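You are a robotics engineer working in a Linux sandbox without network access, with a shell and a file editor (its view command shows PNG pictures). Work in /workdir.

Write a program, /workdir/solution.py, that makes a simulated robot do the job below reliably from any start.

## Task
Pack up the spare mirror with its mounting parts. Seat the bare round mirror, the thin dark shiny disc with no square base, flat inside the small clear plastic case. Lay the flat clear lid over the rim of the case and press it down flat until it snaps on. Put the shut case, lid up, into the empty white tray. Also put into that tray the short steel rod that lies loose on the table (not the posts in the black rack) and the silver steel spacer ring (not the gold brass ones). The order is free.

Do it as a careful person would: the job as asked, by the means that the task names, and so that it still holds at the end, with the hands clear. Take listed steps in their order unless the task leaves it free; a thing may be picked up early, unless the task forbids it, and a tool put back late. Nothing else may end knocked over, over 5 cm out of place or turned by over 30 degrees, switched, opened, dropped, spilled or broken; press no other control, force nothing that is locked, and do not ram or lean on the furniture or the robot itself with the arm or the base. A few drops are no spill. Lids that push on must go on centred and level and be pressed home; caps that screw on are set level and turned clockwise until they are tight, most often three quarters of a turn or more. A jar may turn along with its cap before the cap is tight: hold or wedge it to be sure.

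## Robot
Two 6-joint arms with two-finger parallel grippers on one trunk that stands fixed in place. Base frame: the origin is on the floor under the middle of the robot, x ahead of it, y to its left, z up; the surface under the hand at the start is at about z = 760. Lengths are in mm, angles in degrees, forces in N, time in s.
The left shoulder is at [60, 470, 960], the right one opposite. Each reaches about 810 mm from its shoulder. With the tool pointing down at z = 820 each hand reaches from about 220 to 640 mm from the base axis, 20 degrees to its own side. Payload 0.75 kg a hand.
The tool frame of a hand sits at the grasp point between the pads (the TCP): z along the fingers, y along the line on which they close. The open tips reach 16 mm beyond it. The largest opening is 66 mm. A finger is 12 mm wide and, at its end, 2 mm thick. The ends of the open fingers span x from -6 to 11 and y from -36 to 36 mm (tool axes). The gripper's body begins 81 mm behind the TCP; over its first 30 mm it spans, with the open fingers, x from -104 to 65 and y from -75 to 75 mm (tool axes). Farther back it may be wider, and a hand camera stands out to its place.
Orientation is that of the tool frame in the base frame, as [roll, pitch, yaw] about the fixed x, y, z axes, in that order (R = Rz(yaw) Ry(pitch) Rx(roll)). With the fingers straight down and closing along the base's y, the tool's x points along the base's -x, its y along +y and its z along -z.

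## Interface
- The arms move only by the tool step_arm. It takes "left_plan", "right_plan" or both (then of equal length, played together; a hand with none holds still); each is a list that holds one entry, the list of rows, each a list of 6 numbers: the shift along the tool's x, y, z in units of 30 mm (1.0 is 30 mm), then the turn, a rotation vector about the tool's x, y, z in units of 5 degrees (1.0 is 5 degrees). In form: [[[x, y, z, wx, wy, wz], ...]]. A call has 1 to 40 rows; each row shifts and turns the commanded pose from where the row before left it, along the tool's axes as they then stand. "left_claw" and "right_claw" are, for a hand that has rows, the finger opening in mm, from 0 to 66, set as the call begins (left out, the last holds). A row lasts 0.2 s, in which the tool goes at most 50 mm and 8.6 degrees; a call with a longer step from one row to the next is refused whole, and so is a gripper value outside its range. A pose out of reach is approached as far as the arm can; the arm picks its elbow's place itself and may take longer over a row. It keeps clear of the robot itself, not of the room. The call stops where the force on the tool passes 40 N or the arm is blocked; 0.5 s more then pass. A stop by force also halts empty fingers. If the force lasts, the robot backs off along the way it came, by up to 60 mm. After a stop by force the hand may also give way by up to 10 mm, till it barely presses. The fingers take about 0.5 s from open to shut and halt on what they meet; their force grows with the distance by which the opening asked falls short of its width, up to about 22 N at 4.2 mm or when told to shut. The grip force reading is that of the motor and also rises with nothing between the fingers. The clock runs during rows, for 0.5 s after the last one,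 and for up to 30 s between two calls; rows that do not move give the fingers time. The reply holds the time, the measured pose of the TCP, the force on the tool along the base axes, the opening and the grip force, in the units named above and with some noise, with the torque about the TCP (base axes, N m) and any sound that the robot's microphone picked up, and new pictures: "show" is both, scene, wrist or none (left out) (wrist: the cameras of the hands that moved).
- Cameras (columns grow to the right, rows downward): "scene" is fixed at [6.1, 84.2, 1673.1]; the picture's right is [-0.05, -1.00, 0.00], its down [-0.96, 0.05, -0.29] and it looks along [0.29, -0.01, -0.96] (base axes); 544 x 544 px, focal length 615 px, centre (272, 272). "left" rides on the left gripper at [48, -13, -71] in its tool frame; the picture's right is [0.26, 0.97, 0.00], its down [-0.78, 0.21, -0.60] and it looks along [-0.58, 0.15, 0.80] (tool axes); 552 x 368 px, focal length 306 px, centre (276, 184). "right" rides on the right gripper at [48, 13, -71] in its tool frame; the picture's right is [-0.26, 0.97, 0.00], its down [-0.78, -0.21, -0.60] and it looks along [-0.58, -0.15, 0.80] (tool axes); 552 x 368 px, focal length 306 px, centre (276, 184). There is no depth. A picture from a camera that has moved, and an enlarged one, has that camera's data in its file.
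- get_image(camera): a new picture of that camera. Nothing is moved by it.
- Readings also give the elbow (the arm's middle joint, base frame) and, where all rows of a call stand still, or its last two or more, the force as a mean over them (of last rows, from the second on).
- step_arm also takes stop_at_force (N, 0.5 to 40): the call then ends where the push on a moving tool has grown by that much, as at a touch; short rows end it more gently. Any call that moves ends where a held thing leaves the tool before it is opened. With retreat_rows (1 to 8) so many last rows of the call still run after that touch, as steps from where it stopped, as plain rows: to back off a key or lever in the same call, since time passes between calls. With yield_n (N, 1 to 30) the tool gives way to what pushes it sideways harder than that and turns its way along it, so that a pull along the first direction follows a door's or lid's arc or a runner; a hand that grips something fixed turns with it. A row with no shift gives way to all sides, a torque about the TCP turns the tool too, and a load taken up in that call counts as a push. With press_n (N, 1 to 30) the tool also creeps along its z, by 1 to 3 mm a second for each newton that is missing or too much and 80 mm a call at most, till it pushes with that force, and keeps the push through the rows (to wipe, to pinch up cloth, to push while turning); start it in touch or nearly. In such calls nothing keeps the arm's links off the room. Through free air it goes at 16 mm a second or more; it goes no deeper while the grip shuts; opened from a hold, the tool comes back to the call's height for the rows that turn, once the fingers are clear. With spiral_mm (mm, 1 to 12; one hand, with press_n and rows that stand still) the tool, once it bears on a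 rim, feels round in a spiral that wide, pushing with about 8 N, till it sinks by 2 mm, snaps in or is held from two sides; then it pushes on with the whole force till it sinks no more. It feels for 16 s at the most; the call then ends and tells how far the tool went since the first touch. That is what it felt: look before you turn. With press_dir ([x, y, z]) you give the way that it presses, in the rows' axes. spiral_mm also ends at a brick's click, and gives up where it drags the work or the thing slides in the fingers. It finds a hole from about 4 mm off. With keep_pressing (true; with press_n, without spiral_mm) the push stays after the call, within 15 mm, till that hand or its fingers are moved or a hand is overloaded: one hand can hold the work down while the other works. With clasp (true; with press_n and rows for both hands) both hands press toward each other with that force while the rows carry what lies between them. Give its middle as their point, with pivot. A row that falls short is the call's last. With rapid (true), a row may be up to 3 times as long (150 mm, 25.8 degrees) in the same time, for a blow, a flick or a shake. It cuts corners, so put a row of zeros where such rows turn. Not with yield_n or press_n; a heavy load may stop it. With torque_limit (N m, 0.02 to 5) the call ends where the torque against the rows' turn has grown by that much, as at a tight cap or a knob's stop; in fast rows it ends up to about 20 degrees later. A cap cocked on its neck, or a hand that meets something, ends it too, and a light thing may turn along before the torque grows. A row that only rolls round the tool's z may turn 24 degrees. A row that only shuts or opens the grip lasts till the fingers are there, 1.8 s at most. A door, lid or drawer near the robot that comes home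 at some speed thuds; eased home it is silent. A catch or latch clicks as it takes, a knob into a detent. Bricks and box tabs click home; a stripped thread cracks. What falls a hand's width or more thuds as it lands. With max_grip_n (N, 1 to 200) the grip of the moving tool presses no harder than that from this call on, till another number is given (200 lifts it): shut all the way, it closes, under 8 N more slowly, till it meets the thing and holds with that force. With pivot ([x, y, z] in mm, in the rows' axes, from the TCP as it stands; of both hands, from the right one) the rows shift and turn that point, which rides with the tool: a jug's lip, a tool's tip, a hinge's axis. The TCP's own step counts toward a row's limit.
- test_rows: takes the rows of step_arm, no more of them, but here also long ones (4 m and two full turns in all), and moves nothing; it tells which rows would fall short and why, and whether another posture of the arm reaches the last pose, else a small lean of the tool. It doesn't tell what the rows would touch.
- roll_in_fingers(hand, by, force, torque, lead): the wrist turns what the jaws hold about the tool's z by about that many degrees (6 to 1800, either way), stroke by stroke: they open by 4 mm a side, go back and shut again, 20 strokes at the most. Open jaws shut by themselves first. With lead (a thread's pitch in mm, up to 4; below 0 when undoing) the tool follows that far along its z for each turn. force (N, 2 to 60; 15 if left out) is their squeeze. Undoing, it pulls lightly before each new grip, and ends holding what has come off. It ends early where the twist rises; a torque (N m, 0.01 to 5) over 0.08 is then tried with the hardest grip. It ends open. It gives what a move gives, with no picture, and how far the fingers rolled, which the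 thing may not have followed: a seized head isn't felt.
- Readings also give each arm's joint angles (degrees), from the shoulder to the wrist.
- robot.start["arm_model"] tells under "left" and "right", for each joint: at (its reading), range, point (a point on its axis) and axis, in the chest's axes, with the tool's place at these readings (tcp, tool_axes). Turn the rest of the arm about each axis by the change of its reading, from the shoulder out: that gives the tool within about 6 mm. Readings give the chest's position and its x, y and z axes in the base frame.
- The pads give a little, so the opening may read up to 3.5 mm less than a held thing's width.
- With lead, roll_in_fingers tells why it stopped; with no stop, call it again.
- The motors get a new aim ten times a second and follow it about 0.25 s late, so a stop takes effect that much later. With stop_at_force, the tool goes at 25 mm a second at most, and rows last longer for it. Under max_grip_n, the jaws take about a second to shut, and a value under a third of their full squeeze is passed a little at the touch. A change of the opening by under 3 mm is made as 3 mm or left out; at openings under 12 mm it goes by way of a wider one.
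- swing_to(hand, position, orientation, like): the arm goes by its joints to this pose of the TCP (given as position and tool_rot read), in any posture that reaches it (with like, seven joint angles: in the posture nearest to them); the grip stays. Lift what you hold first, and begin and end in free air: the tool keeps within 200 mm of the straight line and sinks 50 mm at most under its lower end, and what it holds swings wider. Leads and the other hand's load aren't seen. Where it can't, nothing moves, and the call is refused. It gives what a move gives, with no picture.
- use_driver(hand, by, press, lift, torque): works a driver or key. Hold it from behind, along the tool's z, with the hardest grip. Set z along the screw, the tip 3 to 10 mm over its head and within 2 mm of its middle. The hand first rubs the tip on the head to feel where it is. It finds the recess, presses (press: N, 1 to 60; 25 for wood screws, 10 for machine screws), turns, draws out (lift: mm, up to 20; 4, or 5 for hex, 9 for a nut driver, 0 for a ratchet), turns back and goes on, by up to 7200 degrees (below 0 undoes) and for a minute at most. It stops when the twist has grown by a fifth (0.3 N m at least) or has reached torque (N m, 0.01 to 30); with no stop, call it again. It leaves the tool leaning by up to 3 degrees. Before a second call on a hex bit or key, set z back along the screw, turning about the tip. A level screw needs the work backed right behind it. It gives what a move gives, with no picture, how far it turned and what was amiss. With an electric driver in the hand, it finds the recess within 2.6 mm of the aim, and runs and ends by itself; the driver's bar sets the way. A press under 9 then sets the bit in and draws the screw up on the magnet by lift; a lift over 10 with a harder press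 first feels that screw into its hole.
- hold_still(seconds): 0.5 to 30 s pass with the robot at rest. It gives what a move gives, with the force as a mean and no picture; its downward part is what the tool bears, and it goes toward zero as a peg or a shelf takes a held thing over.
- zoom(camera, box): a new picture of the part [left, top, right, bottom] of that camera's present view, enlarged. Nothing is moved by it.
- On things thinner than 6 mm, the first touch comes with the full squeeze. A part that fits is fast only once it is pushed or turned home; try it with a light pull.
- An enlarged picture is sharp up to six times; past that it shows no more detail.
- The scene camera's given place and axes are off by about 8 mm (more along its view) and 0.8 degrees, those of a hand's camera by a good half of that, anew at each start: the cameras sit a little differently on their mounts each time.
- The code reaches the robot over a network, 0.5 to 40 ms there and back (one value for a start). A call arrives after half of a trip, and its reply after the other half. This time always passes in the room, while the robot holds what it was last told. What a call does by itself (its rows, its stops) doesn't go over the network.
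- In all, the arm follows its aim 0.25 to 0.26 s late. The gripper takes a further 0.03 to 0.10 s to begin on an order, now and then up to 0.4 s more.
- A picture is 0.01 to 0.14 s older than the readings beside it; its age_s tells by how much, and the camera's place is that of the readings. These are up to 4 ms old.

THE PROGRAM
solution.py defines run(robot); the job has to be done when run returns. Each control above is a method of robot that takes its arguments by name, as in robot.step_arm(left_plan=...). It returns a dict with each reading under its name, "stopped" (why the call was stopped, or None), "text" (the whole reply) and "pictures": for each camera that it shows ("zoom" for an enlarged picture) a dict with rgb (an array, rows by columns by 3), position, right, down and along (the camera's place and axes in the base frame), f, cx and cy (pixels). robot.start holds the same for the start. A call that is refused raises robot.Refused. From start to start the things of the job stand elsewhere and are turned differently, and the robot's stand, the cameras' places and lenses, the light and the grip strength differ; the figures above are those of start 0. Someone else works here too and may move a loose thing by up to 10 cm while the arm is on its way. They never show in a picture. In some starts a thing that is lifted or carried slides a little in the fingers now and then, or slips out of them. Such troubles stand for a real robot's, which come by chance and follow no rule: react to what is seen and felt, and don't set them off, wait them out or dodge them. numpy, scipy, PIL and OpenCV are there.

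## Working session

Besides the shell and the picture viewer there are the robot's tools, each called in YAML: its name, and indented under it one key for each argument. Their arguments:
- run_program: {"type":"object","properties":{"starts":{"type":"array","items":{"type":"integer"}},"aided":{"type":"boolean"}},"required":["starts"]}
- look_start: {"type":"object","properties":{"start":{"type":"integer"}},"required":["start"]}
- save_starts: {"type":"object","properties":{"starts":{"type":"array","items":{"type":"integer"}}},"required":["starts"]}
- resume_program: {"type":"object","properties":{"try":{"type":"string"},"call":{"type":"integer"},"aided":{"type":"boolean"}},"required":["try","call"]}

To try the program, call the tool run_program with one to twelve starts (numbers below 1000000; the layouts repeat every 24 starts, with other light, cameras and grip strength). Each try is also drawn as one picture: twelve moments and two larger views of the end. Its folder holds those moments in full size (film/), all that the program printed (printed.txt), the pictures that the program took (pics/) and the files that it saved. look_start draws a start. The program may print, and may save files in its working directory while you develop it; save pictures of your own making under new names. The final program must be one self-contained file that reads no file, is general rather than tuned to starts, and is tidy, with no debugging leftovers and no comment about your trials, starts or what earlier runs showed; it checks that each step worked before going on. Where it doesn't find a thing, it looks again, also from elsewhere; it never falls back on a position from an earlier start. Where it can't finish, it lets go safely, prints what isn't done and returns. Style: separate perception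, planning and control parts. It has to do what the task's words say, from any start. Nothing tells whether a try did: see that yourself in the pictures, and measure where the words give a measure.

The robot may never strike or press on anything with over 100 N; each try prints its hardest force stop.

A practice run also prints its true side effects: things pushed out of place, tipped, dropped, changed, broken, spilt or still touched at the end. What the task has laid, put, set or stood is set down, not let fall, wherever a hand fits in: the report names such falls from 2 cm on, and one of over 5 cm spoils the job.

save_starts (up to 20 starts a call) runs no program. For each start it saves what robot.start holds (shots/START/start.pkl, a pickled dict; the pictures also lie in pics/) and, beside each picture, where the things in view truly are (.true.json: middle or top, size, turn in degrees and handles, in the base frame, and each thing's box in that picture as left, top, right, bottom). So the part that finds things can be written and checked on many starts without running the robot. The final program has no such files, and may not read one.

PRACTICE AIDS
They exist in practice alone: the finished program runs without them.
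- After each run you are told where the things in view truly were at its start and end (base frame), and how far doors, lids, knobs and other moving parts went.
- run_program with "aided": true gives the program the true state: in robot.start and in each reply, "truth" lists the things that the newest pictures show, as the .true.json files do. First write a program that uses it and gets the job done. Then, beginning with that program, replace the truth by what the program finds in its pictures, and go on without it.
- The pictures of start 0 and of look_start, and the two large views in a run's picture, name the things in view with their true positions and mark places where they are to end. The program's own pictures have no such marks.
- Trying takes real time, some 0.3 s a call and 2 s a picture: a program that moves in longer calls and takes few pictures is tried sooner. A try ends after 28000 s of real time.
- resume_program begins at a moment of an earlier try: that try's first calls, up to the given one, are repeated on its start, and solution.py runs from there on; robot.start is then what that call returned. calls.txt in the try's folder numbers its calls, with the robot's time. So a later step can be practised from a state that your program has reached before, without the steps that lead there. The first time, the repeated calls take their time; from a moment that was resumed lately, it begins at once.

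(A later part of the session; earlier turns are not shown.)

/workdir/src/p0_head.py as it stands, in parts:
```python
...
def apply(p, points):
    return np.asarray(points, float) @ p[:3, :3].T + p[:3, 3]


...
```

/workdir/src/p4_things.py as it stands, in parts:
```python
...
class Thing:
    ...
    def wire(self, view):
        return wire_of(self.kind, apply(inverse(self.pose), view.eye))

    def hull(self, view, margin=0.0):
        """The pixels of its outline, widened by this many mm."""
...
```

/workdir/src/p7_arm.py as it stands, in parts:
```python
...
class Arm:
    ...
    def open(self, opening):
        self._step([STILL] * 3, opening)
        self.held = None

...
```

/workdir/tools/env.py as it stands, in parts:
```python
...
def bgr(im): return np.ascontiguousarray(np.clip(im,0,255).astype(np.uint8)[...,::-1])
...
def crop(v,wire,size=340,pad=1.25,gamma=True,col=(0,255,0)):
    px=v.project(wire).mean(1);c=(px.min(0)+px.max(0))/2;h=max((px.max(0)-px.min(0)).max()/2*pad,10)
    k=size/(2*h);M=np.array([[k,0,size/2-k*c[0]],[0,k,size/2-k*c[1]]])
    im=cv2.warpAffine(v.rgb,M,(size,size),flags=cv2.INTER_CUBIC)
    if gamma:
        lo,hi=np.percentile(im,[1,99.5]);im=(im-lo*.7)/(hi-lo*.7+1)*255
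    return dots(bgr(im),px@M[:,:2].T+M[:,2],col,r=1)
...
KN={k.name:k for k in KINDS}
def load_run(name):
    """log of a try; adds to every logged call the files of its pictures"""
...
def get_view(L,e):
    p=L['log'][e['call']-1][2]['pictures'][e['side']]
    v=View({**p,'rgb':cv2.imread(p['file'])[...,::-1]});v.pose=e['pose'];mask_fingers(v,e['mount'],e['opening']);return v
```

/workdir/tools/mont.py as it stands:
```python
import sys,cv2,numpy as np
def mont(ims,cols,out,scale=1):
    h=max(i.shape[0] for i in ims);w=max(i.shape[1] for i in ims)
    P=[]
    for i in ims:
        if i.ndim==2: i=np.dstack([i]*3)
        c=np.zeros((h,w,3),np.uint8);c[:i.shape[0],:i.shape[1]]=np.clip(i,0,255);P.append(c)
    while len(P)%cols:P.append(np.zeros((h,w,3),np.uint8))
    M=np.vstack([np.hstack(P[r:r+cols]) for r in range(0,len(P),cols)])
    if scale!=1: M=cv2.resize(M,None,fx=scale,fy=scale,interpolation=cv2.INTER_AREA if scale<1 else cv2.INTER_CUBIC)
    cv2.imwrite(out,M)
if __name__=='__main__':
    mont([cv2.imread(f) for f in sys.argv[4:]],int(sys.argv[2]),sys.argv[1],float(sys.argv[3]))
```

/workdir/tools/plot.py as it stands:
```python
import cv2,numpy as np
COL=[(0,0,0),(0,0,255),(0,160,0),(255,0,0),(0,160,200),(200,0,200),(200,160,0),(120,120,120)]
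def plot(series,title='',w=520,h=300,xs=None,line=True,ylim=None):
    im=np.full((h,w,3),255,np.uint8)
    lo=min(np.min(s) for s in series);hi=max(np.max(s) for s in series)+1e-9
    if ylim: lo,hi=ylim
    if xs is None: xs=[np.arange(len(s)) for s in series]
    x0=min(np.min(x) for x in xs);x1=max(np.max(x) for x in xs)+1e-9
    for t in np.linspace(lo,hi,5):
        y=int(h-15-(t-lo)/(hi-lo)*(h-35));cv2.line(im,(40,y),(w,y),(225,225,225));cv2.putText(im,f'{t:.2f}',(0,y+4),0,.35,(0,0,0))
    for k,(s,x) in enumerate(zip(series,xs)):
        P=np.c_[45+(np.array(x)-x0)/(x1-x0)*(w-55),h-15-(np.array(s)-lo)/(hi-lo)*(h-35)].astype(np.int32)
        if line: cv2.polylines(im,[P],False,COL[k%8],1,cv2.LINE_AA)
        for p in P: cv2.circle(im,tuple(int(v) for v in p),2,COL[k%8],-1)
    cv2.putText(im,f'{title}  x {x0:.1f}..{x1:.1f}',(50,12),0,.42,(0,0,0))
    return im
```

```bash
cd /workdir; cat src/p7_arm.py src/p8_job.py
```

```text
# --------------------------------------------------------------------------------------
# Control: one arm
# --------------------------------------------------------------------------------------

STILL = [0.0] * 6


class Arm:
    """Moves a hand to true poses, against the joints' friction and the readings' errors."""
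    FRICTION = DEG * np.array([0.13, 1.2, 0.38, 0.13, 0.22, 0.24])  # a joint trails its aim by this

    def __init__(self, robot, side):
        self.robot, self.side = robot, side
        self.chain = Chain(robot.start, side)
        self.error = PoseError(self.chain)
        self.mount = None  # the camera's pose in the hand's frame
        self.held = None  # what the fingers hold, in the hand's frame
        self.slack = np.zeros(6)  # how far each joint's aim leads it now
        self.strain = np.zeros(6)  # and how much farther, where the last move was held up
        self._read(robot.start)

    def _read(self, reply):
        side = self.side
        turn = Rotation.from_euler("xyz", reply[f"{side}_tool_rot"], degrees=True).as_matrix()
        self.reading = pose(turn, reply[f"{side}_position"]) @ HAND_IN_TOOL
        rough = DEG * np.array(reply[f"{side}_joint angles"])[self.chain.used]
        fine = self.chain.solve(self.reading, rough)
        self.joints = rough if fine is None else fine
        self.opening, self.force = reply[f"{side}_width"], np.array(reply[f"{side}_force"])

    def _step(self, rows, opening=None, **options):
        if opening is not None:
            options[f"{self.side}_claw"] = float(np.clip(opening, 0, 66))
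        try:
            reply = self.robot.step_arm(**{f"{self.side}_plan": [rows]}, **options)
        except self.robot.Refused as refusal:
            raise Trouble(f"the {self.side} arm refused a move: {refusal}") from refusal
        self._read(reply)
        return reply

    @property
    def pose(self):
        """Where the hand truly is, as far as is known."""
        return nudged(self.reading, self.error.twist(self.joints))

    @property
    def load(self):
        """The held thing, in the base frame."""
        return Thing(self.held.kind, self.pose @ self.held.pose)

    def joints_for(self, target):
        """Joint readings at which the hand truly has this pose; None if it is out of reach."""
        joints = self.chain.posture(target)
        for _ in range(3):
            if joints is not None:
                joints = self.chain.solve(nudged(target, -self.error.twist(joints)), joints)
        return joints if joints is not None and self.chain.allows(joints) else None

    def _line(self, start, end, speed):
        """Joint angles along a straight line of the hand, eased at both ends."""
        a, b = self.chain.forward(start)[0], self.chain.forward(end)[0]
        shift = b[:3, 3] - a[:3, 3]
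        size = max(np.linalg.norm(shift) / speed, np.abs(end - start).max() / (7 * DEG))
        errors = self.error.twist(start)[:3], self.error.twist(end)[:3]
        path = []
        for share in (1 - np.cos(np.linspace(0, np.pi, int(1.6 * size) + 3)[1:])) / 2:
            rough = start + share * (end - start)
            bow = (1 - share) * errors[0] + share * errors[1] - self.error.twist(rough)[:3]
            turn = self.chain.forward(rough)[0][:3, :3]
            fine = self.chain.solve(pose(turn, a[:3, 3] + share * shift + bow), rough)
            path.append(fine if fine is not None and self.chain.allows(fine) else rough)
        return path

    def _led(self, path):
        """Aims that lead each joint along the path by its friction, and the last directions."""
        lead, turned, anchor = self.slack, np.zeros(6), path[0]
        aims = [path[0] + lead]
        for before, after in zip(path, path[1:]):
            moving = np.abs(after - anchor) > 0.03 * DEG
            turned = np.where(moving, np.sign(after - anchor), turned)
            anchor = np.where(moving, after, anchor)
            lead = np.where(moving, turned * self.FRICTION, lead)
            if np.abs(before + lead - aims[-1]).max() > 0.5 * DEG:
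                aims.append(before + lead)
            aims.append(after + lead)
        return aims, turned

    def _rows(self, aims):
        """Rows that take the commanded pose through these aims."""
        tools = [self.chain.forward(aim)[0] @ inverse(HAND_IN_TOOL) for aim in aims]
        rows = []
        for start, end in zip(tools, tools[1:]):
            whole = twist_between(start, end)
            count = 1 + int(max(np.linalg.norm(whole[:3]) / 46, np.linalg.norm(whole[3:]) / (8.2 * DEG)))
            for k in range(count):
                step = inverse(nudged(start, whole * k / count)) @ nudged(start, whole * (k + 1) / count)
                rows.append(np.r_[step[:3, 3] / 30, rotvec(step[:3, :3]) / (5 * DEG)].tolist())
        return rows

    def move(self, *targets, speed=35.0, opening=None):
        """Goes in straight lines through these poses, at up to `speed` mm a row."""
        path = [self.joints]
        for target in targets:
            joints = self.joints_for(target)
            if joints is None:
                raise Trouble(f"the {self.side} arm cannot reach {target[:3, 3].round()}")
            path += self._line(path[-1], joints, speed)
        aims, turned = self._led(path)
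        rows = self._rows(aims)
        for first in range(0, len(rows), 40):
            stopped = self._step(rows[first:first + 40], opening)["stopped"]
            if stopped:
                self.slack = np.zeros(6)
                raise Trouble(f"the {self.side} arm was stopped: {stopped}")
        slack = np.clip(aims[-1] - self.joints, -self.FRICTION, self.FRICTION)
        self.strain = aims[-1] - self.joints - slack
        went = (turned != 0) & (np.abs(self.joints - path[0]) > 0.03 * DEG)
        self.slack = slack + 0.7 * went * (turned * self.FRICTION - slack)

    def lower(self, target):
        """Goes down to a pose in short steps, until it is there or rests on something."""
        pushes = []
        for height in (4.5, 2, 0, 0, 0):
            before = self.pose[2, 3] - target[2, 3]
            if before < height + 0.6:
                continue
            self.move(raised(target, height), speed=5)
            pushes.append(self.force[2])
            if pushes[-1] > pushes[0] + 7 or pushes[-1] > 22:
                aim = self.joints + self.slack
                self._step(self._rows([aim + self.strain, aim]))
                break

    def rise(self, height, speed=15):
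        """Goes straight up until the fingertips are about this high."""
        for _ in range(3):
            if self.pose[2, 3] < height - 5:
                self.move(raised(self.pose, height - self.pose[2, 3]), speed=speed)

    def open(self, opening):
        self._step([STILL] * 3, opening)
        self.held = None

    def grip(self, force):
        self._step([STILL] * 6, 0, max_grip_n=force)

    def press(self):
        """Presses along the fingers, harder and harder, until something snaps. True if it did."""
        for force in (6, 12, 18, 24, 30):
            reply = self._step([STILL] * 8, press_n=force)
            if "snap" in str(reply.get("heard")):
                return True
        return False

    def look(self, board):
        """A picture of the hand camera, which also tells where the hand truly is.

        Returns None until the camera has seen its own fingers and the table's holes.
        """
        view = View(self._step([STILL], show="wrist")["pictures"][self.side])
        if self.mount is None:
            self.mount = find_mount(view, inverse(self.reading) @ view.pose, self.opening)
        if self.mount is None:
            return None
        view.pose = self.pose @ self.mount
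        mask_fingers(view, self.mount, self.opening)
        if board.locate(view, min(14, 2 + self.error.doubt(self.joints))):
            self.error.add(self.joints, view.pose @ inverse(self.mount))
            view.pose = self.pose @ self.mount
        return view if self.error.fixes else None


# --------------------------------------------------------------------------------------
# The job
# --------------------------------------------------------------------------------------

BOARD = Grid((150, -400), (600, 560), 0.75)
WORK_LOW, WORK_HIGH = (170, -330), (570, 500)
PARKING = {"left": (300, 500, 1000), "right": (300, -460, 1000)}
OUTWARD = {"left": 1, "right": -1}
HOVER = TABLE + 46  # fingertips of an empty hand that looks at its work
CARRY = TABLE + 38  # underside of a carried thing: over all else, yet low in case it slips
HIGH = TABLE + 140  # fingertips clear of the room


def at_level(p, z):
    return raised(p, z - p[2, 3])


def stepped_back(hand, distance):
    return nudged(hand, np.r_[-distance * rot_z(heading(hand))[:, 0], 0, 0, 0])


def in_view(hand, kind):
    """From over a thing, a hand stands back until its camera shows the thing's near end."""
    return stepped_back(hand, max(kind.length / 2 - 20, 0))


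def is_near(a, b, distance):
    """True if two poses differ by less than this many mm, and degrees of heading."""
    return (np.linalg.norm(a[:2, 3] - b[:2, 3]) < distance
            and abs(wrap(heading(a) - heading(b))) < distance * DEG)


class Job:
    """Keeps track of the things, and works until all of them are where they belong."""

    def __init__(self, robot):
        self.robot = robot
        self.arms = {side: Arm(robot, side) for side in PARKING}
        self.board = self.planner = None
        self.things = {}
        self.shut = False
        self.tried = []  # hand poses from which a thing could not be seen or taken

    # ---- What is where ----

    def note(self, thing):
        """Records a thing's place; what rides on it moves along."""
        kind, old = thing.kind, self.things.get(thing.kind)
        if old is not None:
            turn = wrap(old.yaw - thing.yaw)
            turn = turn if kind.round else np.pi * round(turn / np.pi)
            thing = replace(thing, pose=thing.pose @ pose(rot_z(turn), (0, 0, 0)))
            self.shift(kind, thing.pose)
        self.things[kind] = thing

    def shift(self, kind, new_pose):
        change = new_pose @ inverse(self.things[kind].pose)
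        for rider in riders(kind, self.things):
            self.things[rider] = Thing(rider, change @ self.things[rider].pose)

    def others(self, kind):
        return [thing for thing in self.things.values() if thing.kind not in riders(kind, self.things)]

    def is_inside(self, kind, container):
        return (kind in self.things and container in self.things
                and is_in(self.things[kind], self.things[container]))

    def undone(self):
        """The parts of the job that are still to do, in the order in which to try them."""
        parts = [("the mirror is not in the case", MIRROR, CASE, self.shut or self.is_inside(MIRROR, CASE)),
                 ("the lid is not snapped on", LID, CASE, self.shut),
                 ("the case is not in the tray", CASE, TRAY, self.is_inside(CASE, TRAY)),
                 ("the spacer ring is not in the tray", SPACER, TRAY, self.is_inside(SPACER, TRAY)),
                 ("the rod is not in the tray", ROD, TRAY, self.is_inside(ROD, TRAY))]
        return [part[:3] for part in parts if not part[3]]

    # ---- Looking ----

    def survey(self):
        """Finds all things with the scene camera, and what that misses with the hand cameras."""
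        for arm in self.arms.values():
            self.park(arm)
        places = Grid((200, -260), (541, 441), 20).points().reshape(-1, 2)
        view = photograph(self.robot, places, self.board and self.board.scene_pose)
        self.board = self.board or Board([view], BOARD)
        edges, missing = EdgeMap(view, WORK_LOW, WORK_HIGH, TABLE + 10), []
        for kind in KINDS:
            if not (self.shut and kind in (LID, MIRROR)) and not self.spot(kind, edges, missing):
                missing.append(kind)
        if self.planner is None:
            self.planner = Planner({side: arm.chain for side, arm in self.arms.items()},
                                   *find_clutter(self.board, self.things.values(), BOARD))
        self.search(missing)

    def spot(self, kind, edges, missing):
        """Looks for a thing all over a view, first where it was. True if it is found."""
        others = [thing for thing in self.others(kind) if thing.kind not in missing
                  and KINDS.index(thing.kind) < KINDS.index(kind)]
        thing = confirm(self.things[kind], edges.view) if kind in self.things else None
        thing = thing or find(kind, edges, others)
        if thing is not None:
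            self.note(thing)
        return thing is not None

    def search(self, missing):
        """Looks over the table with the hand cameras until these kinds are found."""
        last_seen = [self.things[kind].xy - (40, 0) for kind in missing if kind in self.things]
        rows = [(x, y) for x, ys in ((200, (-30, -190, 130, 310)), (320, (270, 90, -90, -230))) for y in ys]
        for xy in last_seen + rows:
            if not missing:
                return
            lookout = self.planner.lookout(at_height(xy, HIGH - 30))
            if lookout is None:
                continue
            arm = self.arms[lookout[0]]
            self.bring(arm, lookout[1], 66)
            edges = EdgeMap(arm.look(self.board), np.maximum(np.subtract(xy, (150, 230)), WORK_LOW),
                            np.minimum(np.add(xy, (270, 230)), WORK_HIGH), TABLE + 10)
            for kind in list(missing):
                if self.spot(kind, edges, missing):
                    missing.remove(kind)
        for kind in missing:
            print(f"the {kind.name} is nowhere to be seen")
            self.things.pop(kind, None)

    def glance(self, arm, kind):
        """Looks at a thing from where the hand is. True if it is seen."""
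        view = arm.look(self.board)
        if arm.held is not None:
            self.check_hold(arm)
            if arm.held.kind is LID:
                arm.held = Thing(LID, inverse(arm.pose) @ refine(arm.load, view, HELD).pose)
            hide(view, arm.load)
        thing = find_again(self.things[kind], view, self.others(kind))
        if thing is not None:
            self.note(thing)
        return thing is not None

    def sight(self, arm, kind):
        """Looks at a thing from where the hand is, and if need be from a little elsewhere."""
        start = arm.pose
        if self.glance(arm, kind):
            return
        for back, turn in ((35, 0), (15, 25), (15, -25), (-15, 0)):
            aside = nudged(stepped_back(start, back), np.array([0, 0, 0, 0, 0, turn * DEG]))
            aside = raised(aside, 20 * (arm.held is None))
            if arm.joints_for(aside) is not None:
                arm.move(aside)
                if self.glance(arm, kind):
                    return
                if turn:
                    break
        self.tried.append(start)
        raise Trouble(f"the {kind.name} is not where it was")

    # ---- Getting about ----

    def park(self, arm):
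        parking = pose(np.eye(3), PARKING[arm.side])
        if np.linalg.norm(arm.pose[:3, 3] - parking[:3, 3]) > 60:
            arm.rise(HIGH, speed=30)
            arm.move(parking, opening=66)

    def bring(self, arm, target, opening):
        """Takes an empty hand to a pose over the table, once the other one is out of the way."""
        for other in self.arms.values():
            if other is not arm:
                self.park(other)
        for x, y, turn in ((320, 100, 0), (290, 180, 0), (300, 30, -30), (260, 260, -60)):
            if not arm.error.fixes:
                outward = OUTWARD[arm.side]
                arm.move(pose(rot_z(outward * turn * DEG), (x, outward * y, HIGH + 25)), opening=66)
                arm.look(self.board)
        if not arm.error.fixes:
            raise Trouble(f"the {arm.side} hand's camera cannot make out the table")
        arm.rise(HOVER)
        over = [at_level(target, HIGH - 30)] if arm.pose[2, 3] > HIGH and target[2, 3] < HIGH - 40 else []
        arm.move(*over, target, opening=opening)

    # ---- Handling ----

    def check_hold(self, arm):
        width = arm.held.kind.width
        if not width - 4.5 < arm.opening < width + 2.5:
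            raise Trouble(f"the {arm.side} hand does not hold the {arm.held.kind.name}")

    def take(self, kind, base):
        """Picks a thing up in a way that suits its next place. Returns the arm that holds it."""
        grip = GRIPS[kind]
        for _ in range(4):
            plan, expected = self.plan(kind, base), self.things[kind].pose
            arm = self.arms[plan.side]
            hover = at_level(expected @ plan.grasp, max(HOVER, expected[2, 3] + kind.height + 18))
            self.bring(arm, in_view(hover, kind), grip.opening)
            self.sight(arm, kind)
            if not is_near(self.things[kind].pose, expected, 10):
                continue
            expected = self.things[kind].pose
            arm.move(raised(expected @ plan.grasp, kind.height - grip.tip + 5), speed=15)
            self.glance(arm, kind)
            if is_near(self.things[kind].pose, expected, 4):
                break
        else:
            raise Trouble(f"the {kind.name} does not stay where it is seen")
        thing = self.things[kind]
        arm.lower(thing.pose @ plan.grasp)
        arm.grip(grip.force)
        arm.held = centred(thing, arm.pose)
        self.tried.append(arm.pose)
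        self.check_hold(arm)
        arm.move(raised(arm.pose, CARRY - thing.foot), speed=12)
        self.check_hold(arm)
        self.tried.pop()
        return arm

    def carry(self, arm, place):
        """Takes the held thing, at carrying height, over this pose."""
        arm.rise(arm.pose[2, 3] + CARRY - arm.load.foot)
        arm.move(at_level(place, CARRY) @ inverse(arm.held.pose), speed=25)

    def goal(self, arm, base, near=None):
        return self.planner.best_goal(arm.side, arm.held.kind, inverse(arm.held.pose), base, self.things, near)

    def put(self, arm, base):
        """Carries the held thing over its base, sets it down there and sees that it is."""
        kind, goal = arm.held.kind, self.goal(arm, base)
        for _ in range(4):
            self.carry(arm, goal)
            if base is None:
                arm.look(self.board)
            else:
                self.sight(arm, base)
            expected, goal = goal, self.goal(arm, base, goal)
            if is_near(goal, expected, 10):
                break
        else:
            raise Trouble(f"the place for the {kind.name} does not stay where it is seen")
        rim = self.things[base].foot + base.height if base else TABLE + 18
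        grasp = inverse(arm.held.pose)
        arm.move(at_level(goal, rim + 6) @ grasp, raised(goal, 9) @ grasp, speed=12)
        self.set_down(arm, goal)
        self.sight(arm, kind)

    def lay_lid(self, arm):
        """Lays the held lid on the case, centred and level.

        Over one another their edges get mixed up, so both are measured side by side first.
        """
        seat = self.goal(arm, CASE)
        for _ in range(5):
            beside = self.planner.beside(arm.side, seat, inverse(arm.held.pose), self.things)
            self.carry(arm, beside)
            self.sight(arm, CASE)
            expected, seat = seat, self.goal(arm, CASE, seat)
            if not is_near(seat, expected, 10):
                continue
            self.carry(arm, seat)
            arm.move(raised(seat, 10) @ inverse(arm.held.pose), speed=8)
            view = arm.look(self.board)
            self.check_hold(arm)
            if have_stayed(arm.load, self.things[CASE], view):
                return self.set_down(arm, seat)
        raise Trouble("the lid cannot be lined up with the case")

    def set_down(self, arm, goal):
        """Lowers the held thing to rest, lets go and draws back to where it is in view."""
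        kind = arm.held.kind
        self.check_hold(arm)
        arm.lower(goal @ inverse(arm.held.pose))
        placed = arm.load
        self.shift(kind, lying(kind, placed.xy, placed.yaw, goal[2, 3]).pose)
        arm.open(GRIPS[kind].release)
        top = at_level(arm.pose, max(HOVER, goal[2, 3] + kind.height + 22))
        arm.move(raised(top, -12), in_view(top, kind), speed=12)

    def press_lid(self, arm):
        """Presses the lid, which lies on the case, home."""
        lid = self.things[LID]
        top = pose(rot_z(heading(arm.pose)), (*lid.xy, lid.foot + LID.height))
        arm.look(self.board)
        arm.move(raised(top, 10), speed=10, opening=16)
        arm.lower(top)
        self.shut = arm.press()
        arm.rise(HOVER + 5)
        arm.move(in_view(at_level(top, HOVER + 5), LID), opening=66)
        self.sight(arm, CASE if self.shut else LID)

    def let_go(self):
        """Puts back what a hand holds, and takes the hands clear."""
        for arm in self.arms.values():
            try:
                if arm.held is not None:
                    self.check_hold(arm)
                    origin = self.things[arm.held.kind].pose
                    self.carry(arm, origin)
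                    arm.look(self.board)
                    arm.move(raised(origin, 9) @ inverse(arm.held.pose), speed=12)
                    self.set_down(arm, origin)
            except Trouble as trouble:
                print(trouble)
            if arm.held is not None:
                arm.open(GRIPS[arm.held.kind].release)

    # ---- The order of work ----

    def plan(self, kind, base):
        plan = self.planner.transfer(kind, base, self.things, self.tried)
        if not np.isfinite(plan.cost):
            raise Trouble(f"no arm can move the {kind.name}")
        return plan

    def next_move(self):
        """The thing to move next and its base, which is None for the shared zone; or None."""
        undone = [part[1:] for part in self.undone()]
        packing = [part for part in undone if CASE in part]
        moves = []
        for kind, base in packing[:1] + [part for part in undone if CASE not in part]:
            if kind not in self.things or base not in self.things:
                continue
            if base is CASE and not self.planner.is_shared(self.things[CASE]):
                moves.append((self.planner.transfer(CASE, None, self.things).cost, CASE, None))
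            cost = self.planner.transfer(kind, base, self.things).cost
            if cost > EASY and not self.planner.is_shared(self.things[kind]):
                moves.append((self.planner.transfer(kind, None, self.things).cost + 4, kind, None))
            moves.append((cost, kind, base))
        moves = [move for move in moves if np.isfinite(move[0])]
        return min(moves, key=lambda move: max(move[0], EASY + 4))[1:] if moves else None

    def work(self):
        """Moves things until nothing is left that can be done."""
        for _ in range(14):
            move = self.next_move()
            if move is None:
                return
            kind, base = move
            arm = self.take(kind, base)
            if move == (LID, CASE):
                self.lay_lid(arm)
                self.press_lid(arm)
            else:
                self.put(arm, base)

    def run(self):
        for _ in range(10):
            try:
                self.survey()
                if self.next_move() is None:
                    break
                self.work()
            except Trouble as trouble:
                print(trouble)
                self.let_go()
        for arm in self.arms.values():
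            self.park(arm)
        print("; ".join(part[0] for part in self.undone()) or "the job is done")


def run(robot):
    Job(robot).run()
```

```bash
cd /workdir; cat exp/dev.py tools/env.py tools/see.py; ls runs; ls runs/013* | head -30; du -sh runs shots; df -h . | tail -1
```

```text
# ---- DEV recorder ----
import pickle, time, traceback
_LOG, _VIEWS = [], []
_run = run
np.set_printoptions(precision=1, suppress=True, linewidth=200)
def _say(*a): print('   ', *a)
def _ps(p): return f'({p[0,3]:.1f},{p[1,3]:.1f},{p[2,3]:.1f} y{heading(p)/DEG:.1f} t{np.arccos(min(1,p[2,2]))/DEG:.1f})'
class _Rec:
    def __init__(s, r): s._r = r; s.start = r.start; s.Refused = r.Refused
    def __getattr__(s, n):
        def f(**k):
            r = getattr(s._r, n)(**k)
            d = {a: b for a, b in r.items() if a != 'pictures'}
            d['pictures'] = {c: {a: b for a, b in p.items() if a != 'rgb'} for c, p in r.get('pictures', {}).items()}
            _LOG.append((n, k, d))
            if n == 'step_arm':
                h = 'left' if 'left_plan' in k else 'right'
                extra = {a: b for a, b in r.items() if a not in ('t', 'text', 'pictures', 'truth', 'stops so far') and not a.startswith(('left', 'right', 'chest')) and b}
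                if extra or 'press_n' in k: _say(f'#{len(_LOG)}', extra, k.get('press_n', ''), 'F', r[h + '_force'], 'p', r[h + '_position'])
            return r
        return f
def _wrap(cls, name, after):
    old = getattr(cls, name)
    def new(self, *a, **k):
        before = dict(getattr(self, 'things', {}))
        out = old(self, *a, **k); after(self, out, before, *a); return out
    setattr(cls, name, new)
def _after_glance(j, ok, before, arm, kind):
    t, o = j.things[kind], before[kind]
    _say(f'#{len(_LOG)} {arm.side[0]} sees {kind.name}:', f'{_ps(t.pose)} moved {np.linalg.norm(t.xy-o.xy):.1f} s{t.support:.2f} v{t.shown:.2f}' if ok else 'NO', 'hand', _ps(arm.pose), f'w{arm.opening:.1f}', ('held ' + _ps(arm.held.pose)) if arm.held else '', '' if arm.located else 'UNLOCATED')
    _VIEWS[-1].update(kind=kind.name, ok=ok, thing=t.pose, before=o.pose, load=arm.held and (arm.held.kind.name, arm.load.pose))
def _after_look(arm, v, before, board):
    arm.located = bool(arm.error.fixes) and arm.error.fixes[-1][0] is arm.joints
    if v is None: _say('look failed', arm.mount is None)
    _VIEWS.append(dict(call=len(_LOG), side=arm.side, pose=v and v.pose, mount=arm.mount, opening=arm.opening, located=arm.located))
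_wrap(Job, 'glance', _after_glance)
_wrap(Arm, 'look', _after_look)
_wrap(Job, 'spot', lambda j, ok, b, kind, *a: _say(f'#{len(_LOG)} spot {kind.name}:', f'{_ps(j.things[kind].pose)} s{j.things[kind].support:.2f}' if ok else 'NO'))
_wrap(Job, 'plan', lambda j, p, b, kind, base: print(f'#{len(_LOG)} PLAN {kind.name} -> {base and base.name} {p.side} cost {p.cost:.1f}'))
_wrap(Arm, 'lower', lambda a, o, b, T, *r: _say(f'#{len(_LOG)} lowered, off', twist_between(T, a.pose) / np.r_[1, 1, 1, DEG, DEG, DEG], 'F', a.force))
_wrap(Arm, 'grip', lambda a, o, b, f: _say(f'#{len(_LOG)} grip w{a.opening:.1f}'))
_have = have_stayed
def have_stayed(lid, case, view):
    ok = _have(lid, case, view); _say(f'#{len(_LOG)} stayed', np.round(view.shares, 2) * 100, 'lid in case', _ps(inverse(case.pose) @ lid.pose))
    _VIEWS[-1].update(kind='case', ok=ok, thing=case.pose, before=case.pose, load=('lid', lid.pose)); return ok
def run(robot):
    try: _run(_Rec(robot))
    except Exception: traceback.print_exc(file=__import__('sys').stdout)
    print('calls', len(_LOG), 'pics', sum(len(l[2]['pictures']) for l in _LOG), 'cpu', round(time.process_time()))
    st = {a: b for a, b in robot.start.items() if a != 'pictures'}
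    pickle.dump(dict(start=st, log=_LOG, views=_VIEWS), open('log.pkl', 'wb'))
import glob,sys,pickle,json,time
sys.path.insert(0,'/workdir/tools')
from plot import plot
from mont import mont
for _f in sorted(glob.glob('/workdir/src/p*.py')): exec(compile(open(_f).read(),_f,'exec'))
np.set_printoptions(precision=2,suppress=True,linewidth=200)
def bgr(im): return np.ascontiguousarray(np.clip(im,0,255).astype(np.uint8)[...,::-1])
def dots(im,P,col=(0,255,0),r=1):
    for p in np.reshape(P,(-1,2)):
        if np.all(np.abs(p)<5000): cv2.circle(im,(int(round(p[0]*8)),int(round(p[1]*8))),int(r*8),col,-1,cv2.LINE_AA,3)
    return im
def read_pose(r,h): return pose(Rotation.from_euler('xyz',r[h+'_tool_rot'],degrees=True).as_matrix(),r[h+'_position'])
def crop(v,wire,size=340,pad=1.25,gamma=True,col=(0,255,0)):
    px=v.project(wire).mean(1);c=(px.min(0)+px.max(0))/2;h=max((px.max(0)-px.min(0)).max()/2*pad,10)
    k=size/(2*h);M=np.array([[k,0,size/2-k*c[0]],[0,k,size/2-k*c[1]]])
    im=cv2.warpAffine(v.rgb,M,(size,size),flags=cv2.INTER_CUBIC)
    if gamma:
        lo,hi=np.percentile(im,[1,99.5]);im=(im-lo*.7)/(hi-lo*.7+1)*255
    return dots(bgr(im),px@M[:,:2].T+M[:,2],col,r=1)
NAMES={'round mirror':'MIRROR','clear optics case':'CASE','optics case lid':'LID','steel post':'ROD','steel spacer':'SPACER','drying tray':'TRAY'}
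def truths(lst):
    out={}
    for e in lst:
        if 'centre' in e and e['name'] in NAMES:
            k=globals()[NAMES[e['name']]];out[k]=lying(k,e['centre'][:2],(e['yaw']+(90 if k is ROD else 0))*DEG,e['foot_top_z'][0])
    return out
def layout(n):
    out={}
    for m in (n%24,n%24+24):
        for c in('scene','left','right'):
            try: out.update(truths(json.load(open(f'/workdir/shots/{m}/pics/000_{c}.true.json'))['things']))
            except OSError: pass
    return out
KN={k.name:k for k in KINDS}
def load_run(name):
    """log of a try; adds to every logged call the files of its pictures"""
    d=glob.glob(f'/workdir/runs/{name}*')[0];L=pickle.load(open(d+'/log.pkl','rb'))
    files=sorted(f for f in glob.glob(d+'/pics/*.png') if not f.split('/')[-1].startswith('000'));it=iter(files)
    for n,k,r in L['log']:
        for c,p in r['pictures'].items():
            p['file']=next(it);assert p['file'].endswith(c+'.png'),(p['file'],c)
    L['dir']=d
    return L
def get_view(L,e):
    p=L['log'][e['call']-1][2]['pictures'][e['side']]
    v=View({**p,'rgb':cv2.imread(p['file'])[...,::-1]});v.pose=e['pose'];mask_fingers(v,e['mount'],e['opening']);return v
"""see.py run call... : overlays of the looks at these calls"""
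exec(open('/workdir/tools/env.py').read())
L=load_run(sys.argv[1]);calls=[int(x) for x in sys.argv[2:]];ims=[];k=1.4 if len(calls)>1 else 2.6
for e in L['views']:
    if e['call'] in calls:
        v=get_view(L,e);im=bgr(cv2.resize(v.rgb,None,fx=k,fy=k,interpolation=cv2.INTER_CUBIC))
        def draw(t,col): dots(im,(v.project(apply(t.pose,t.wire(v))).mean(1)+.5)*k-.5,col,1.1)
        if 'kind' in e: draw(Thing(KN[e['kind']],e['thing']),(0,255,0) if e['ok'] else (0,0,255))
        if e.get('load'): draw(Thing(KN[e['load'][0]],e['load'][1]),(255,0,255))
        cv2.putText(im,f"#{e['call']} {e.get('kind')}",(5,18),0,0.6,(0,255,255),2);ims.append(im)
mont(ims,min(2,len(ims)),'/workdir/v/a.png')
003_start0
004_start0
004_start1
005_start0
005_start4
006_start0
006_start4
007_start4
008_start12
008_start13
008_start15
008_start21
008_start22
008_start3
008_start5
008_start7
009_start0
010_start0
011_start0
012_start0
013_start0
013_start1
013_start2
013_start3
runs/013_start0:
calls.txt
film
film.png
log.pkl
pics
printed.txt
solution.py

runs/013_start1:
calls.txt
film
film.png
log.pkl
pics
printed.txt
solution.py

runs/013_start2:
calls.txt
film
film.png
log.pkl
pics
printed.txt
solution.py

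runs/013_start3:
calls.txt
film
456M	runs
123M	shots
/dev/vda        252G  3.4G   78G   5% /
```

View /workdir/runs/013_start2/film.png

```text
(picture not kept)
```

```bash
cd /workdir; cut -c1-200 runs/013_start2/printed.txt | head -120
```

```text
    #10 spot tray: (392.2,215.3,760.0 y85.6 t0.0) s0.96
    #10 spot case: (338.9,74.2,760.0 y53.9 t0.0) s1.00
    #10 spot lid: (349.4,-143.6,760.0 y89.9 t0.0) s1.00
    #10 spot rod: (447.5,-52.8,760.0 y29.6 t0.0) s1.00
    #10 spot spacer ring: (277.8,-0.8,760.0 y0.0 t0.0) s1.00
    #10 spot mirror: (228.7,-110.8,760.0 y0.0 t0.0) s1.00
#10 PLAN case -> None left cost 4.1
    #14 l sees case: (339.0,74.6,760.0 y53.6 t0.0) moved 0.4 s1.00 v1.00 hand (330.2,59.9,805.3 y53.4 t0.2) w65.9  
    #16 l sees case: (338.8,74.3,760.0 y53.5 t0.0) moved 0.4 s1.00 v0.98 hand (338.0,74.7,785.4 y53.4 t0.1) w65.9  
    #19 lowered, off [ 0.7 -0.  -1.   0.2 -0.2 -0.3] F [-9.9 13.2  5.1]
    #20 grip w49.2
    #27 lowered, off [ 0.7 -0.9  0.4 -0.1  0.1  0.2] F [-10.2  18.5   3.4]
    #30 l sees case: (335.5,14.4,760.0 y-59.3 t0.0) moved 0.3 s0.99 v1.00 hand (327.1,29.2,803.9 y-59.9 t0.1) w60.3  
#30 PLAN mirror -> case right cost 5.3
    #36 r sees mirror: (228.5,-110.3,760.0 y0.0 t0.0) moved 0.5 s0.99 v1.00 hand (226.7,-113.5,803.7 y0.2 t0.6) w42.2  
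    #38 r sees mirror: (228.0,-110.6,759.9 y0.0 t0.0) moved 0.6 s0.76 v1.00 hand (229.6,-111.6,768.2 y0.1 t0.5) w42.2  
    #42 lowered, off [ 0.1 -2.2 -0.8 -0.1  0.2 -0.1] F [1.4 0.5 3. ]
    #43 grip w24.1
    #46 r sees case: (335.6,14.1,760.0 y-59.4 t0.0) moved 0.3 s0.98 v0.67 hand (330.1,13.3,795.4 y30.5 t0.8) w24.1 held (1.1,0.0,-0.3 y0.1 t0.5) 
    #50 lowered, off [-0.4  0.2  0.2  0.  -0.  -0.1] F [4.4 8.  7.9]
    #53 r sees mirror: (334.2,15.9,764.0 y30.5 t0.0) moved 2.0 s0.96 v1.00 hand (335.5,14.1,805.4 y30.6 t0.5) w33.3  
#53 PLAN lid -> case right cost 3.8
    #55 r sees lid: (349.5,-143.9,760.0 y89.7 t0.0) moved 0.3 s0.99 v1.00 hand (351.1,-167.0,809.1 y90.3 t0.3) w65.9  
    #57 r sees lid: (349.4,-143.8,759.9 y89.8 t0.0) moved 0.1 s0.95 v1.00 hand (349.6,-150.7,771.0 y89.5 t0.2) w65.9  
    #60 lowered, off [-1.1 -1.5 -0.5 -0.3  0.3 -0.1] F [-5.7 -6.5  5.3]
    #61 grip w51.4
    #64 r sees case: (334.7,16.9,760.0 y-59.4 t0.0) moved 3.0 s0.97 v0.55 hand (268.9,-10.7,796.6 y-59.4 t0.5) w51.4 held (7.5,0.0,-0.9 y0.4 t0.6) 
    #67 stayed [95. 99.] lid in case (-0.0,-0.5,27.6 y-0.2 t0.3)
    #72 lowered, off [ 0.4  0.6  1.9  0.1 -0.3 -0.1] F [1.7 3.9 8. ]
    #81 lowered, off [ 1.6  0.7  3.2  0.3 -0.4  0.2] F [ -6.5 -12.6   6.6]
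    #82 {} 6 F [-4.5, -7.5, 9.5] p [340.1, 16.2, 804.3]
    #83 {} 12 F [2.7, 1.3, 16.3] p [341.3, 17.5, 803.9]
    #84 {'heard': 'snap'} 18 F [2.5, 2.0, 21.9] p [342.2, 19.3, 802.9]
    #88 r sees case: (335.0,20.0,760.0 y-59.0 t0.0) moved 3.1 s0.99 v1.00 hand (327.1,31.6,811.5 y-59.6 t0.1) w65.9  
#88 PLAN case -> tray left cost 1.2
    #92 l sees case: (335.2,20.2,760.0 y-59.0 t0.0) moved 0.3 s0.98 v1.00 hand (331.6,38.5,796.9 y-59.3 t1.7) w65.9  
    #94 l sees case: (335.2,20.1,759.9 y-59.2 t0.0) moved 0.1 s0.98 v1.00 hand (334.5,23.4,783.4 y-58.8 t0.9) w65.9  
    #96 lowered, off [ 0.5 -0.8 -0.3  0.  -0.  -0. ] F [0.4 0.1 5.2]
    #97 grip w49.2
    #100 l sees tray: (518.6,255.0,760.0 y19.7 t0.0) moved 132.5 s0.83 v0.54 hand (394.8,240.9,805.1 y-4.2 t1.1) w49.2 held (-0.7,0.0,-5.2 y-0.0 t0.1) 
    #102 l sees tray: (569.1,192.4,760.0 y87.2 t0.0) moved 80.4 s0.85 v0.52 hand (491.5,244.7,802.9 y-70.3 t0.4) w49.2 held (-0.7,0.0,-5.2 y-0.0 t0.1) UNLOCATED
    #104 l sees tray: (720.5,182.0,760.0 y93.3 t0.0) moved 151.7 s0.87 v0.53 hand (564.7,216.7,810.7 y-3.1 t1.9) w49.2 held (-0.7,0.0,-5.2 y-0.0 t0.1) 
the left arm has no place to put the case
    #110 lowered, off [ 1.7 -1.8  0.6 -0.4 -0.3  0.1] F [-3.5  6.5  6.1]
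    #121 spot tray: (392.2,215.3,760.0 y85.6 t0.0) s0.96
    #121 spot case: (336.2,18.6,759.9 y-59.2 t0.0) s1.00
    #121 spot rod: (447.5,-52.7,760.0 y29.6 t0.0) s1.00
    #121 spot spacer ring: (277.8,-0.7,760.0 y0.0 t0.0) s1.00
#121 PLAN case -> tray left cost 1.1
    #123 l sees case: (337.9,19.9,759.9 y-59.1 t0.0) moved 2.1 s0.98 v1.00 hand (331.1,37.5,796.1 y-59.0 t1.3) w65.9  
    #125 l sees case: (335.9,18.6,759.9 y-59.2 t0.0) moved 2.4 s0.98 v0.98 hand (338.6,21.3,783.6 y-58.9 t0.8) w65.9  
    #128 lowered, off [-0.4 -0.5  0.  -0.  -0.1  0.2] F [-8.1 14.5  3.8]
    #129 grip w49.2
    #132 l sees tray: NO hand (396.0,240.1,806.9 y-4.6 t1.0) w49.2 held (-2.2,0.0,-6.8 y0.0 t0.6) 
    #134 l sees tray: (392.3,214.0,760.1 y85.0 t0.0) moved 1.3 s0.99 v0.27 hand (362.5,242.3,808.8 y-4.4 t1.5) w49.2 held (-2.2,0.0,-6.8 y0.0 t0.6) 
    #139 lowered, off [ 1.4 -0.5  0.6 -0.1 -0.1 -0. ] F [ 7.9 -4.7  9.6]
    #142 l sees case: (396.7,241.1,763.8 y-5.5 t0.0) moved 0.6 s1.00 v1.00 hand (381.6,244.3,811.2 y-5.0 t0.5) w60.3  
#142 PLAN spacer ring -> tray left cost 0.2
    #144 l sees spacer ring: (277.8,-0.5,760.0 y0.0 t0.0) moved 0.2 s1.00 v1.00 hand (277.9,3.2,800.6 y-0.2 t0.7) w41.4  
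    #146 l sees spacer ring: (277.7,-0.6,759.9 y0.0 t0.0) moved 0.1 s0.94 v1.00 hand (277.1,-1.8,776.3 y0.5 t0.3) w41.4  
    #149 lowered, off [ 0.2 -0.7  0.2 -0.3 -0.   0.5] F [-5.4 10.6  5.3]
    #150 grip w23.7
    #153 l sees tray: (389.4,215.3,760.1 y85.8 t0.0) moved 3.2 s0.92 v0.56 hand (371.8,180.4,803.0 y55.2 t0.9) w23.7 held (0.5,0.0,-2.7 y-0.3 t0.5) 
    #157 lowered, off [ 0.2  0.1  0.3 -0.1  0.  -0.3] F [-10.1   8.5   4.6]
    #160 l sees spacer ring: (370.2,184.2,763.9 y55.5 t0.0) moved 0.6 s0.86 v1.00 hand (370.9,183.9,806.6 y55.9 t0.7) w33.7  
#160 PLAN rod -> None right cost 10.8
    #164 r sees rod: (447.7,-52.5,759.9 y29.6 t0.0) moved 0.3 s0.94 v1.00 hand (440.6,-59.3,794.7 y29.8 t6.6) w30.0  
    #166 r sees rod: (447.8,-52.7,759.9 y29.5 t0.0) moved 0.2 s0.85 v1.00 hand (448.9,-52.6,775.6 y29.8 t8.1) w30.0  
    #168 lowered, off [-0.3 -0.1 -0.2 -0.1  0.1  0. ] F [-12.7 -14.4   4. ]
    #169 grip w11.5
    #175 lowered, off [ 0.3 -1.1  0.   0.2  0.   0.3] F [-3.4 -8.   2.4]
    #178 r sees rod: (260.9,-2.0,760.0 y30.1 t0.0) moved 1.1 s0.99 v0.95 hand (257.4,-3.7,807.6 y29.8 t8.1) w21.5  
#178 PLAN rod -> tray left cost 2.4
    #182 l sees rod: (260.6,-2.0,759.9 y30.3 t0.0) moved 0.3 s0.99 v1.00 hand (255.6,1.0,796.1 y29.9 t1.5) w30.0  
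    #184 l sees rod: (260.7,-2.0,759.9 y30.2 t0.0) moved 0.1 s0.96 v1.00 hand (260.2,-0.1,773.5 y30.2 t0.6) w30.0  
    #189 lowered, off [-0.4  0.7 -0.7  0.2  0.1  0.1] F [ 1.9 -5.   4.5]
    #190 grip w11.5
    #193 l sees tray: (389.5,215.3,760.2 y85.5 t0.0) moved 0.2 s0.99 v0.55 hand (408.5,178.3,798.6 y85.7 t1.4) w11.5 held (-0.6,0.0,-0.2 y-0.0 t0.5) 
    #197 lowered, off [ 1.  -0.7 -0.1 -0.2 -0.4 -0.2] F [ 2.5 -3.6  5.5]
    #200 l sees rod: NO hand (410.8,176.6,807.1 y85.7 t0.4) w22.6  
    #202 l sees rod: (416.6,180.2,764.0 y85.9 t0.0) moved 5.7 s0.76 v0.60 hand (406.2,142.3,825.7 y85.9 t0.2) w22.6  
    #211 spot tray: (392.6,215.0,760.2 y85.8 t0.0) s0.96
    #211 spot case: (397.0,240.6,764.0 y-4.8 t0.0) s1.00
    #211 spot rod: (412.2,188.5,764.0 y85.4 t0.0) s0.75
    #211 spot spacer ring: (370.9,183.9,764.0 y55.5 t0.0) s0.94
the job is done
calls 211 pics 62 cpu 31
```

```bash
cd /workdir; cat > /tmp/r1.py <<'EOF'
exec(open('/workdir/tools/env.py').read())
ims=[]
for n in range(4):
    L=load_run(f'013_start{n}')
    for e in L['views']:
        if e.get('kind') in('rod','spacer ring') and e['before'][2,3]>762 and not e.get('load'):
            v=get_view(L,e);t=Thing(KN[e['kind']],e['before'])
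            im=crop(v,apply(t.pose,t.wire(v)),size=300,pad=1.6,gamma=False)
            cv2.putText(im,f"{n}#{e['call']} {e['ok']}",(3,14),0,0.5,(0,255,255),1);ims.append(im)
print(len(ims));mont(ims[:15],5,'/workdir/v/a.png')
EOF
python3 /tmp/r1.py
```

```text
16
```

View /workdir/v/a.png

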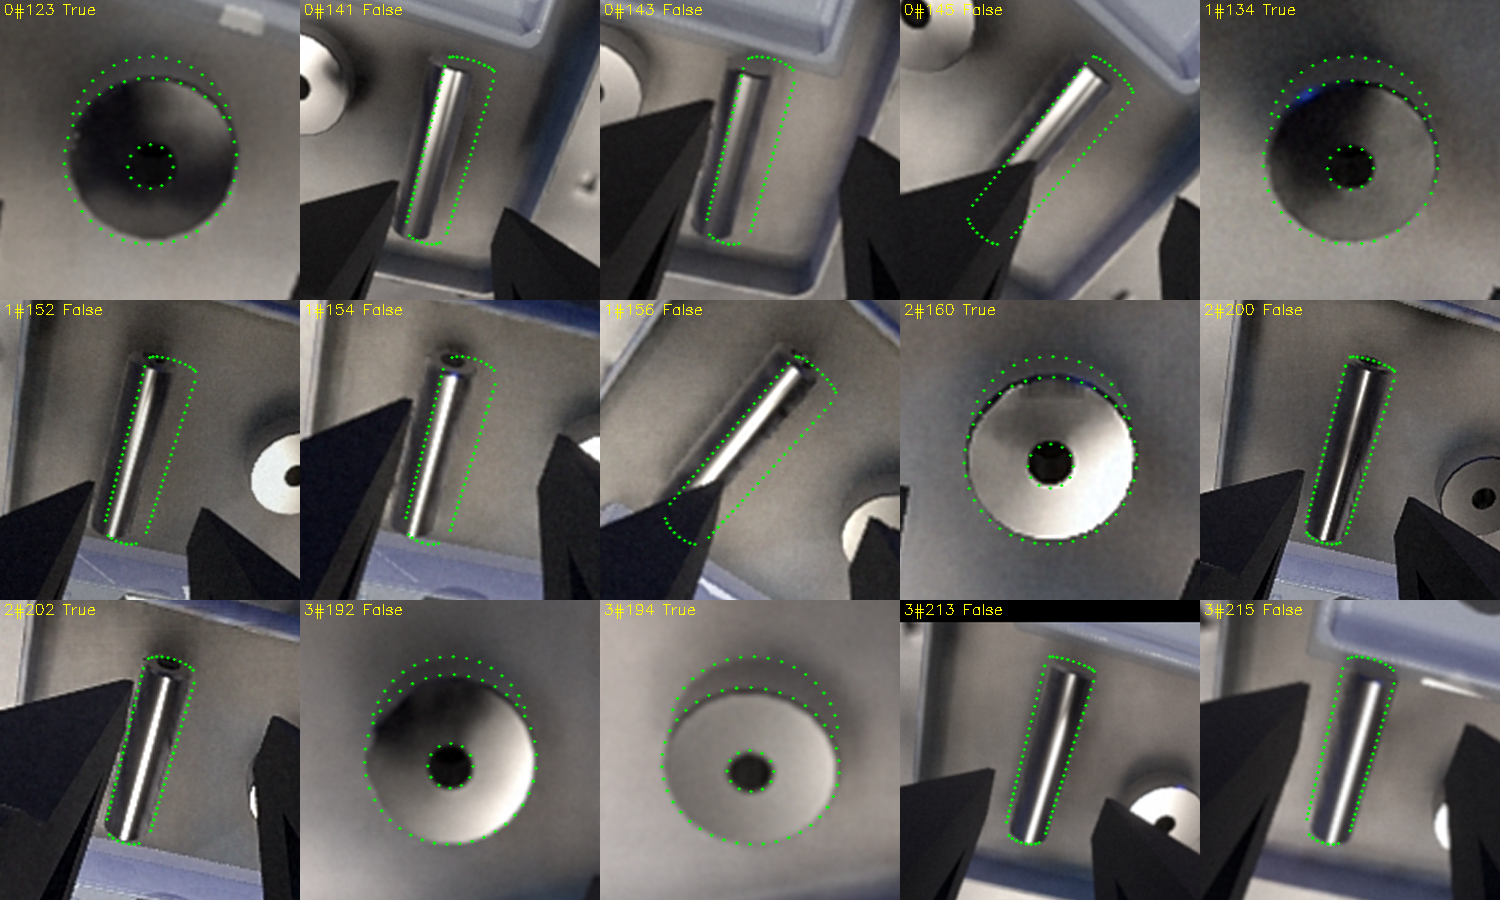

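```bash
cd /workdir; cat > /tmp/r2.py <<'EOF'
exec(open('/workdir/tools/env.py').read())
ims=[]
L=load_run('013_start2')
for e in L['views']:
    if e['call'] in (14,36,46,64,132,193):
        v=get_view(L,e);im=bgr(255*(v.rgb/255)**0.55)
        c,_=cv2.findContours(1-v.valid,cv2.RETR_LIST,cv2.CHAIN_APPROX_NONE);cv2.drawContours(im,c,-1,(0,255,0),1)
        if e.get('load'):
            t=Thing(KN[e['load'][0]],e['load'][1]);cv2.polylines(im,[np.int32(t.hull(v,1))],True,(255,0,255),1)
        cv2.putText(im,f"#{e['call']} {e['side']} w{e['opening']:.0f}",(3,14),0,0.5,(0,255,255),1);ims.append(im)
mont(ims,3,'/workdir/v/a.png')
EOF
python3 /tmp/r2.py
```

```text
(no output)
```

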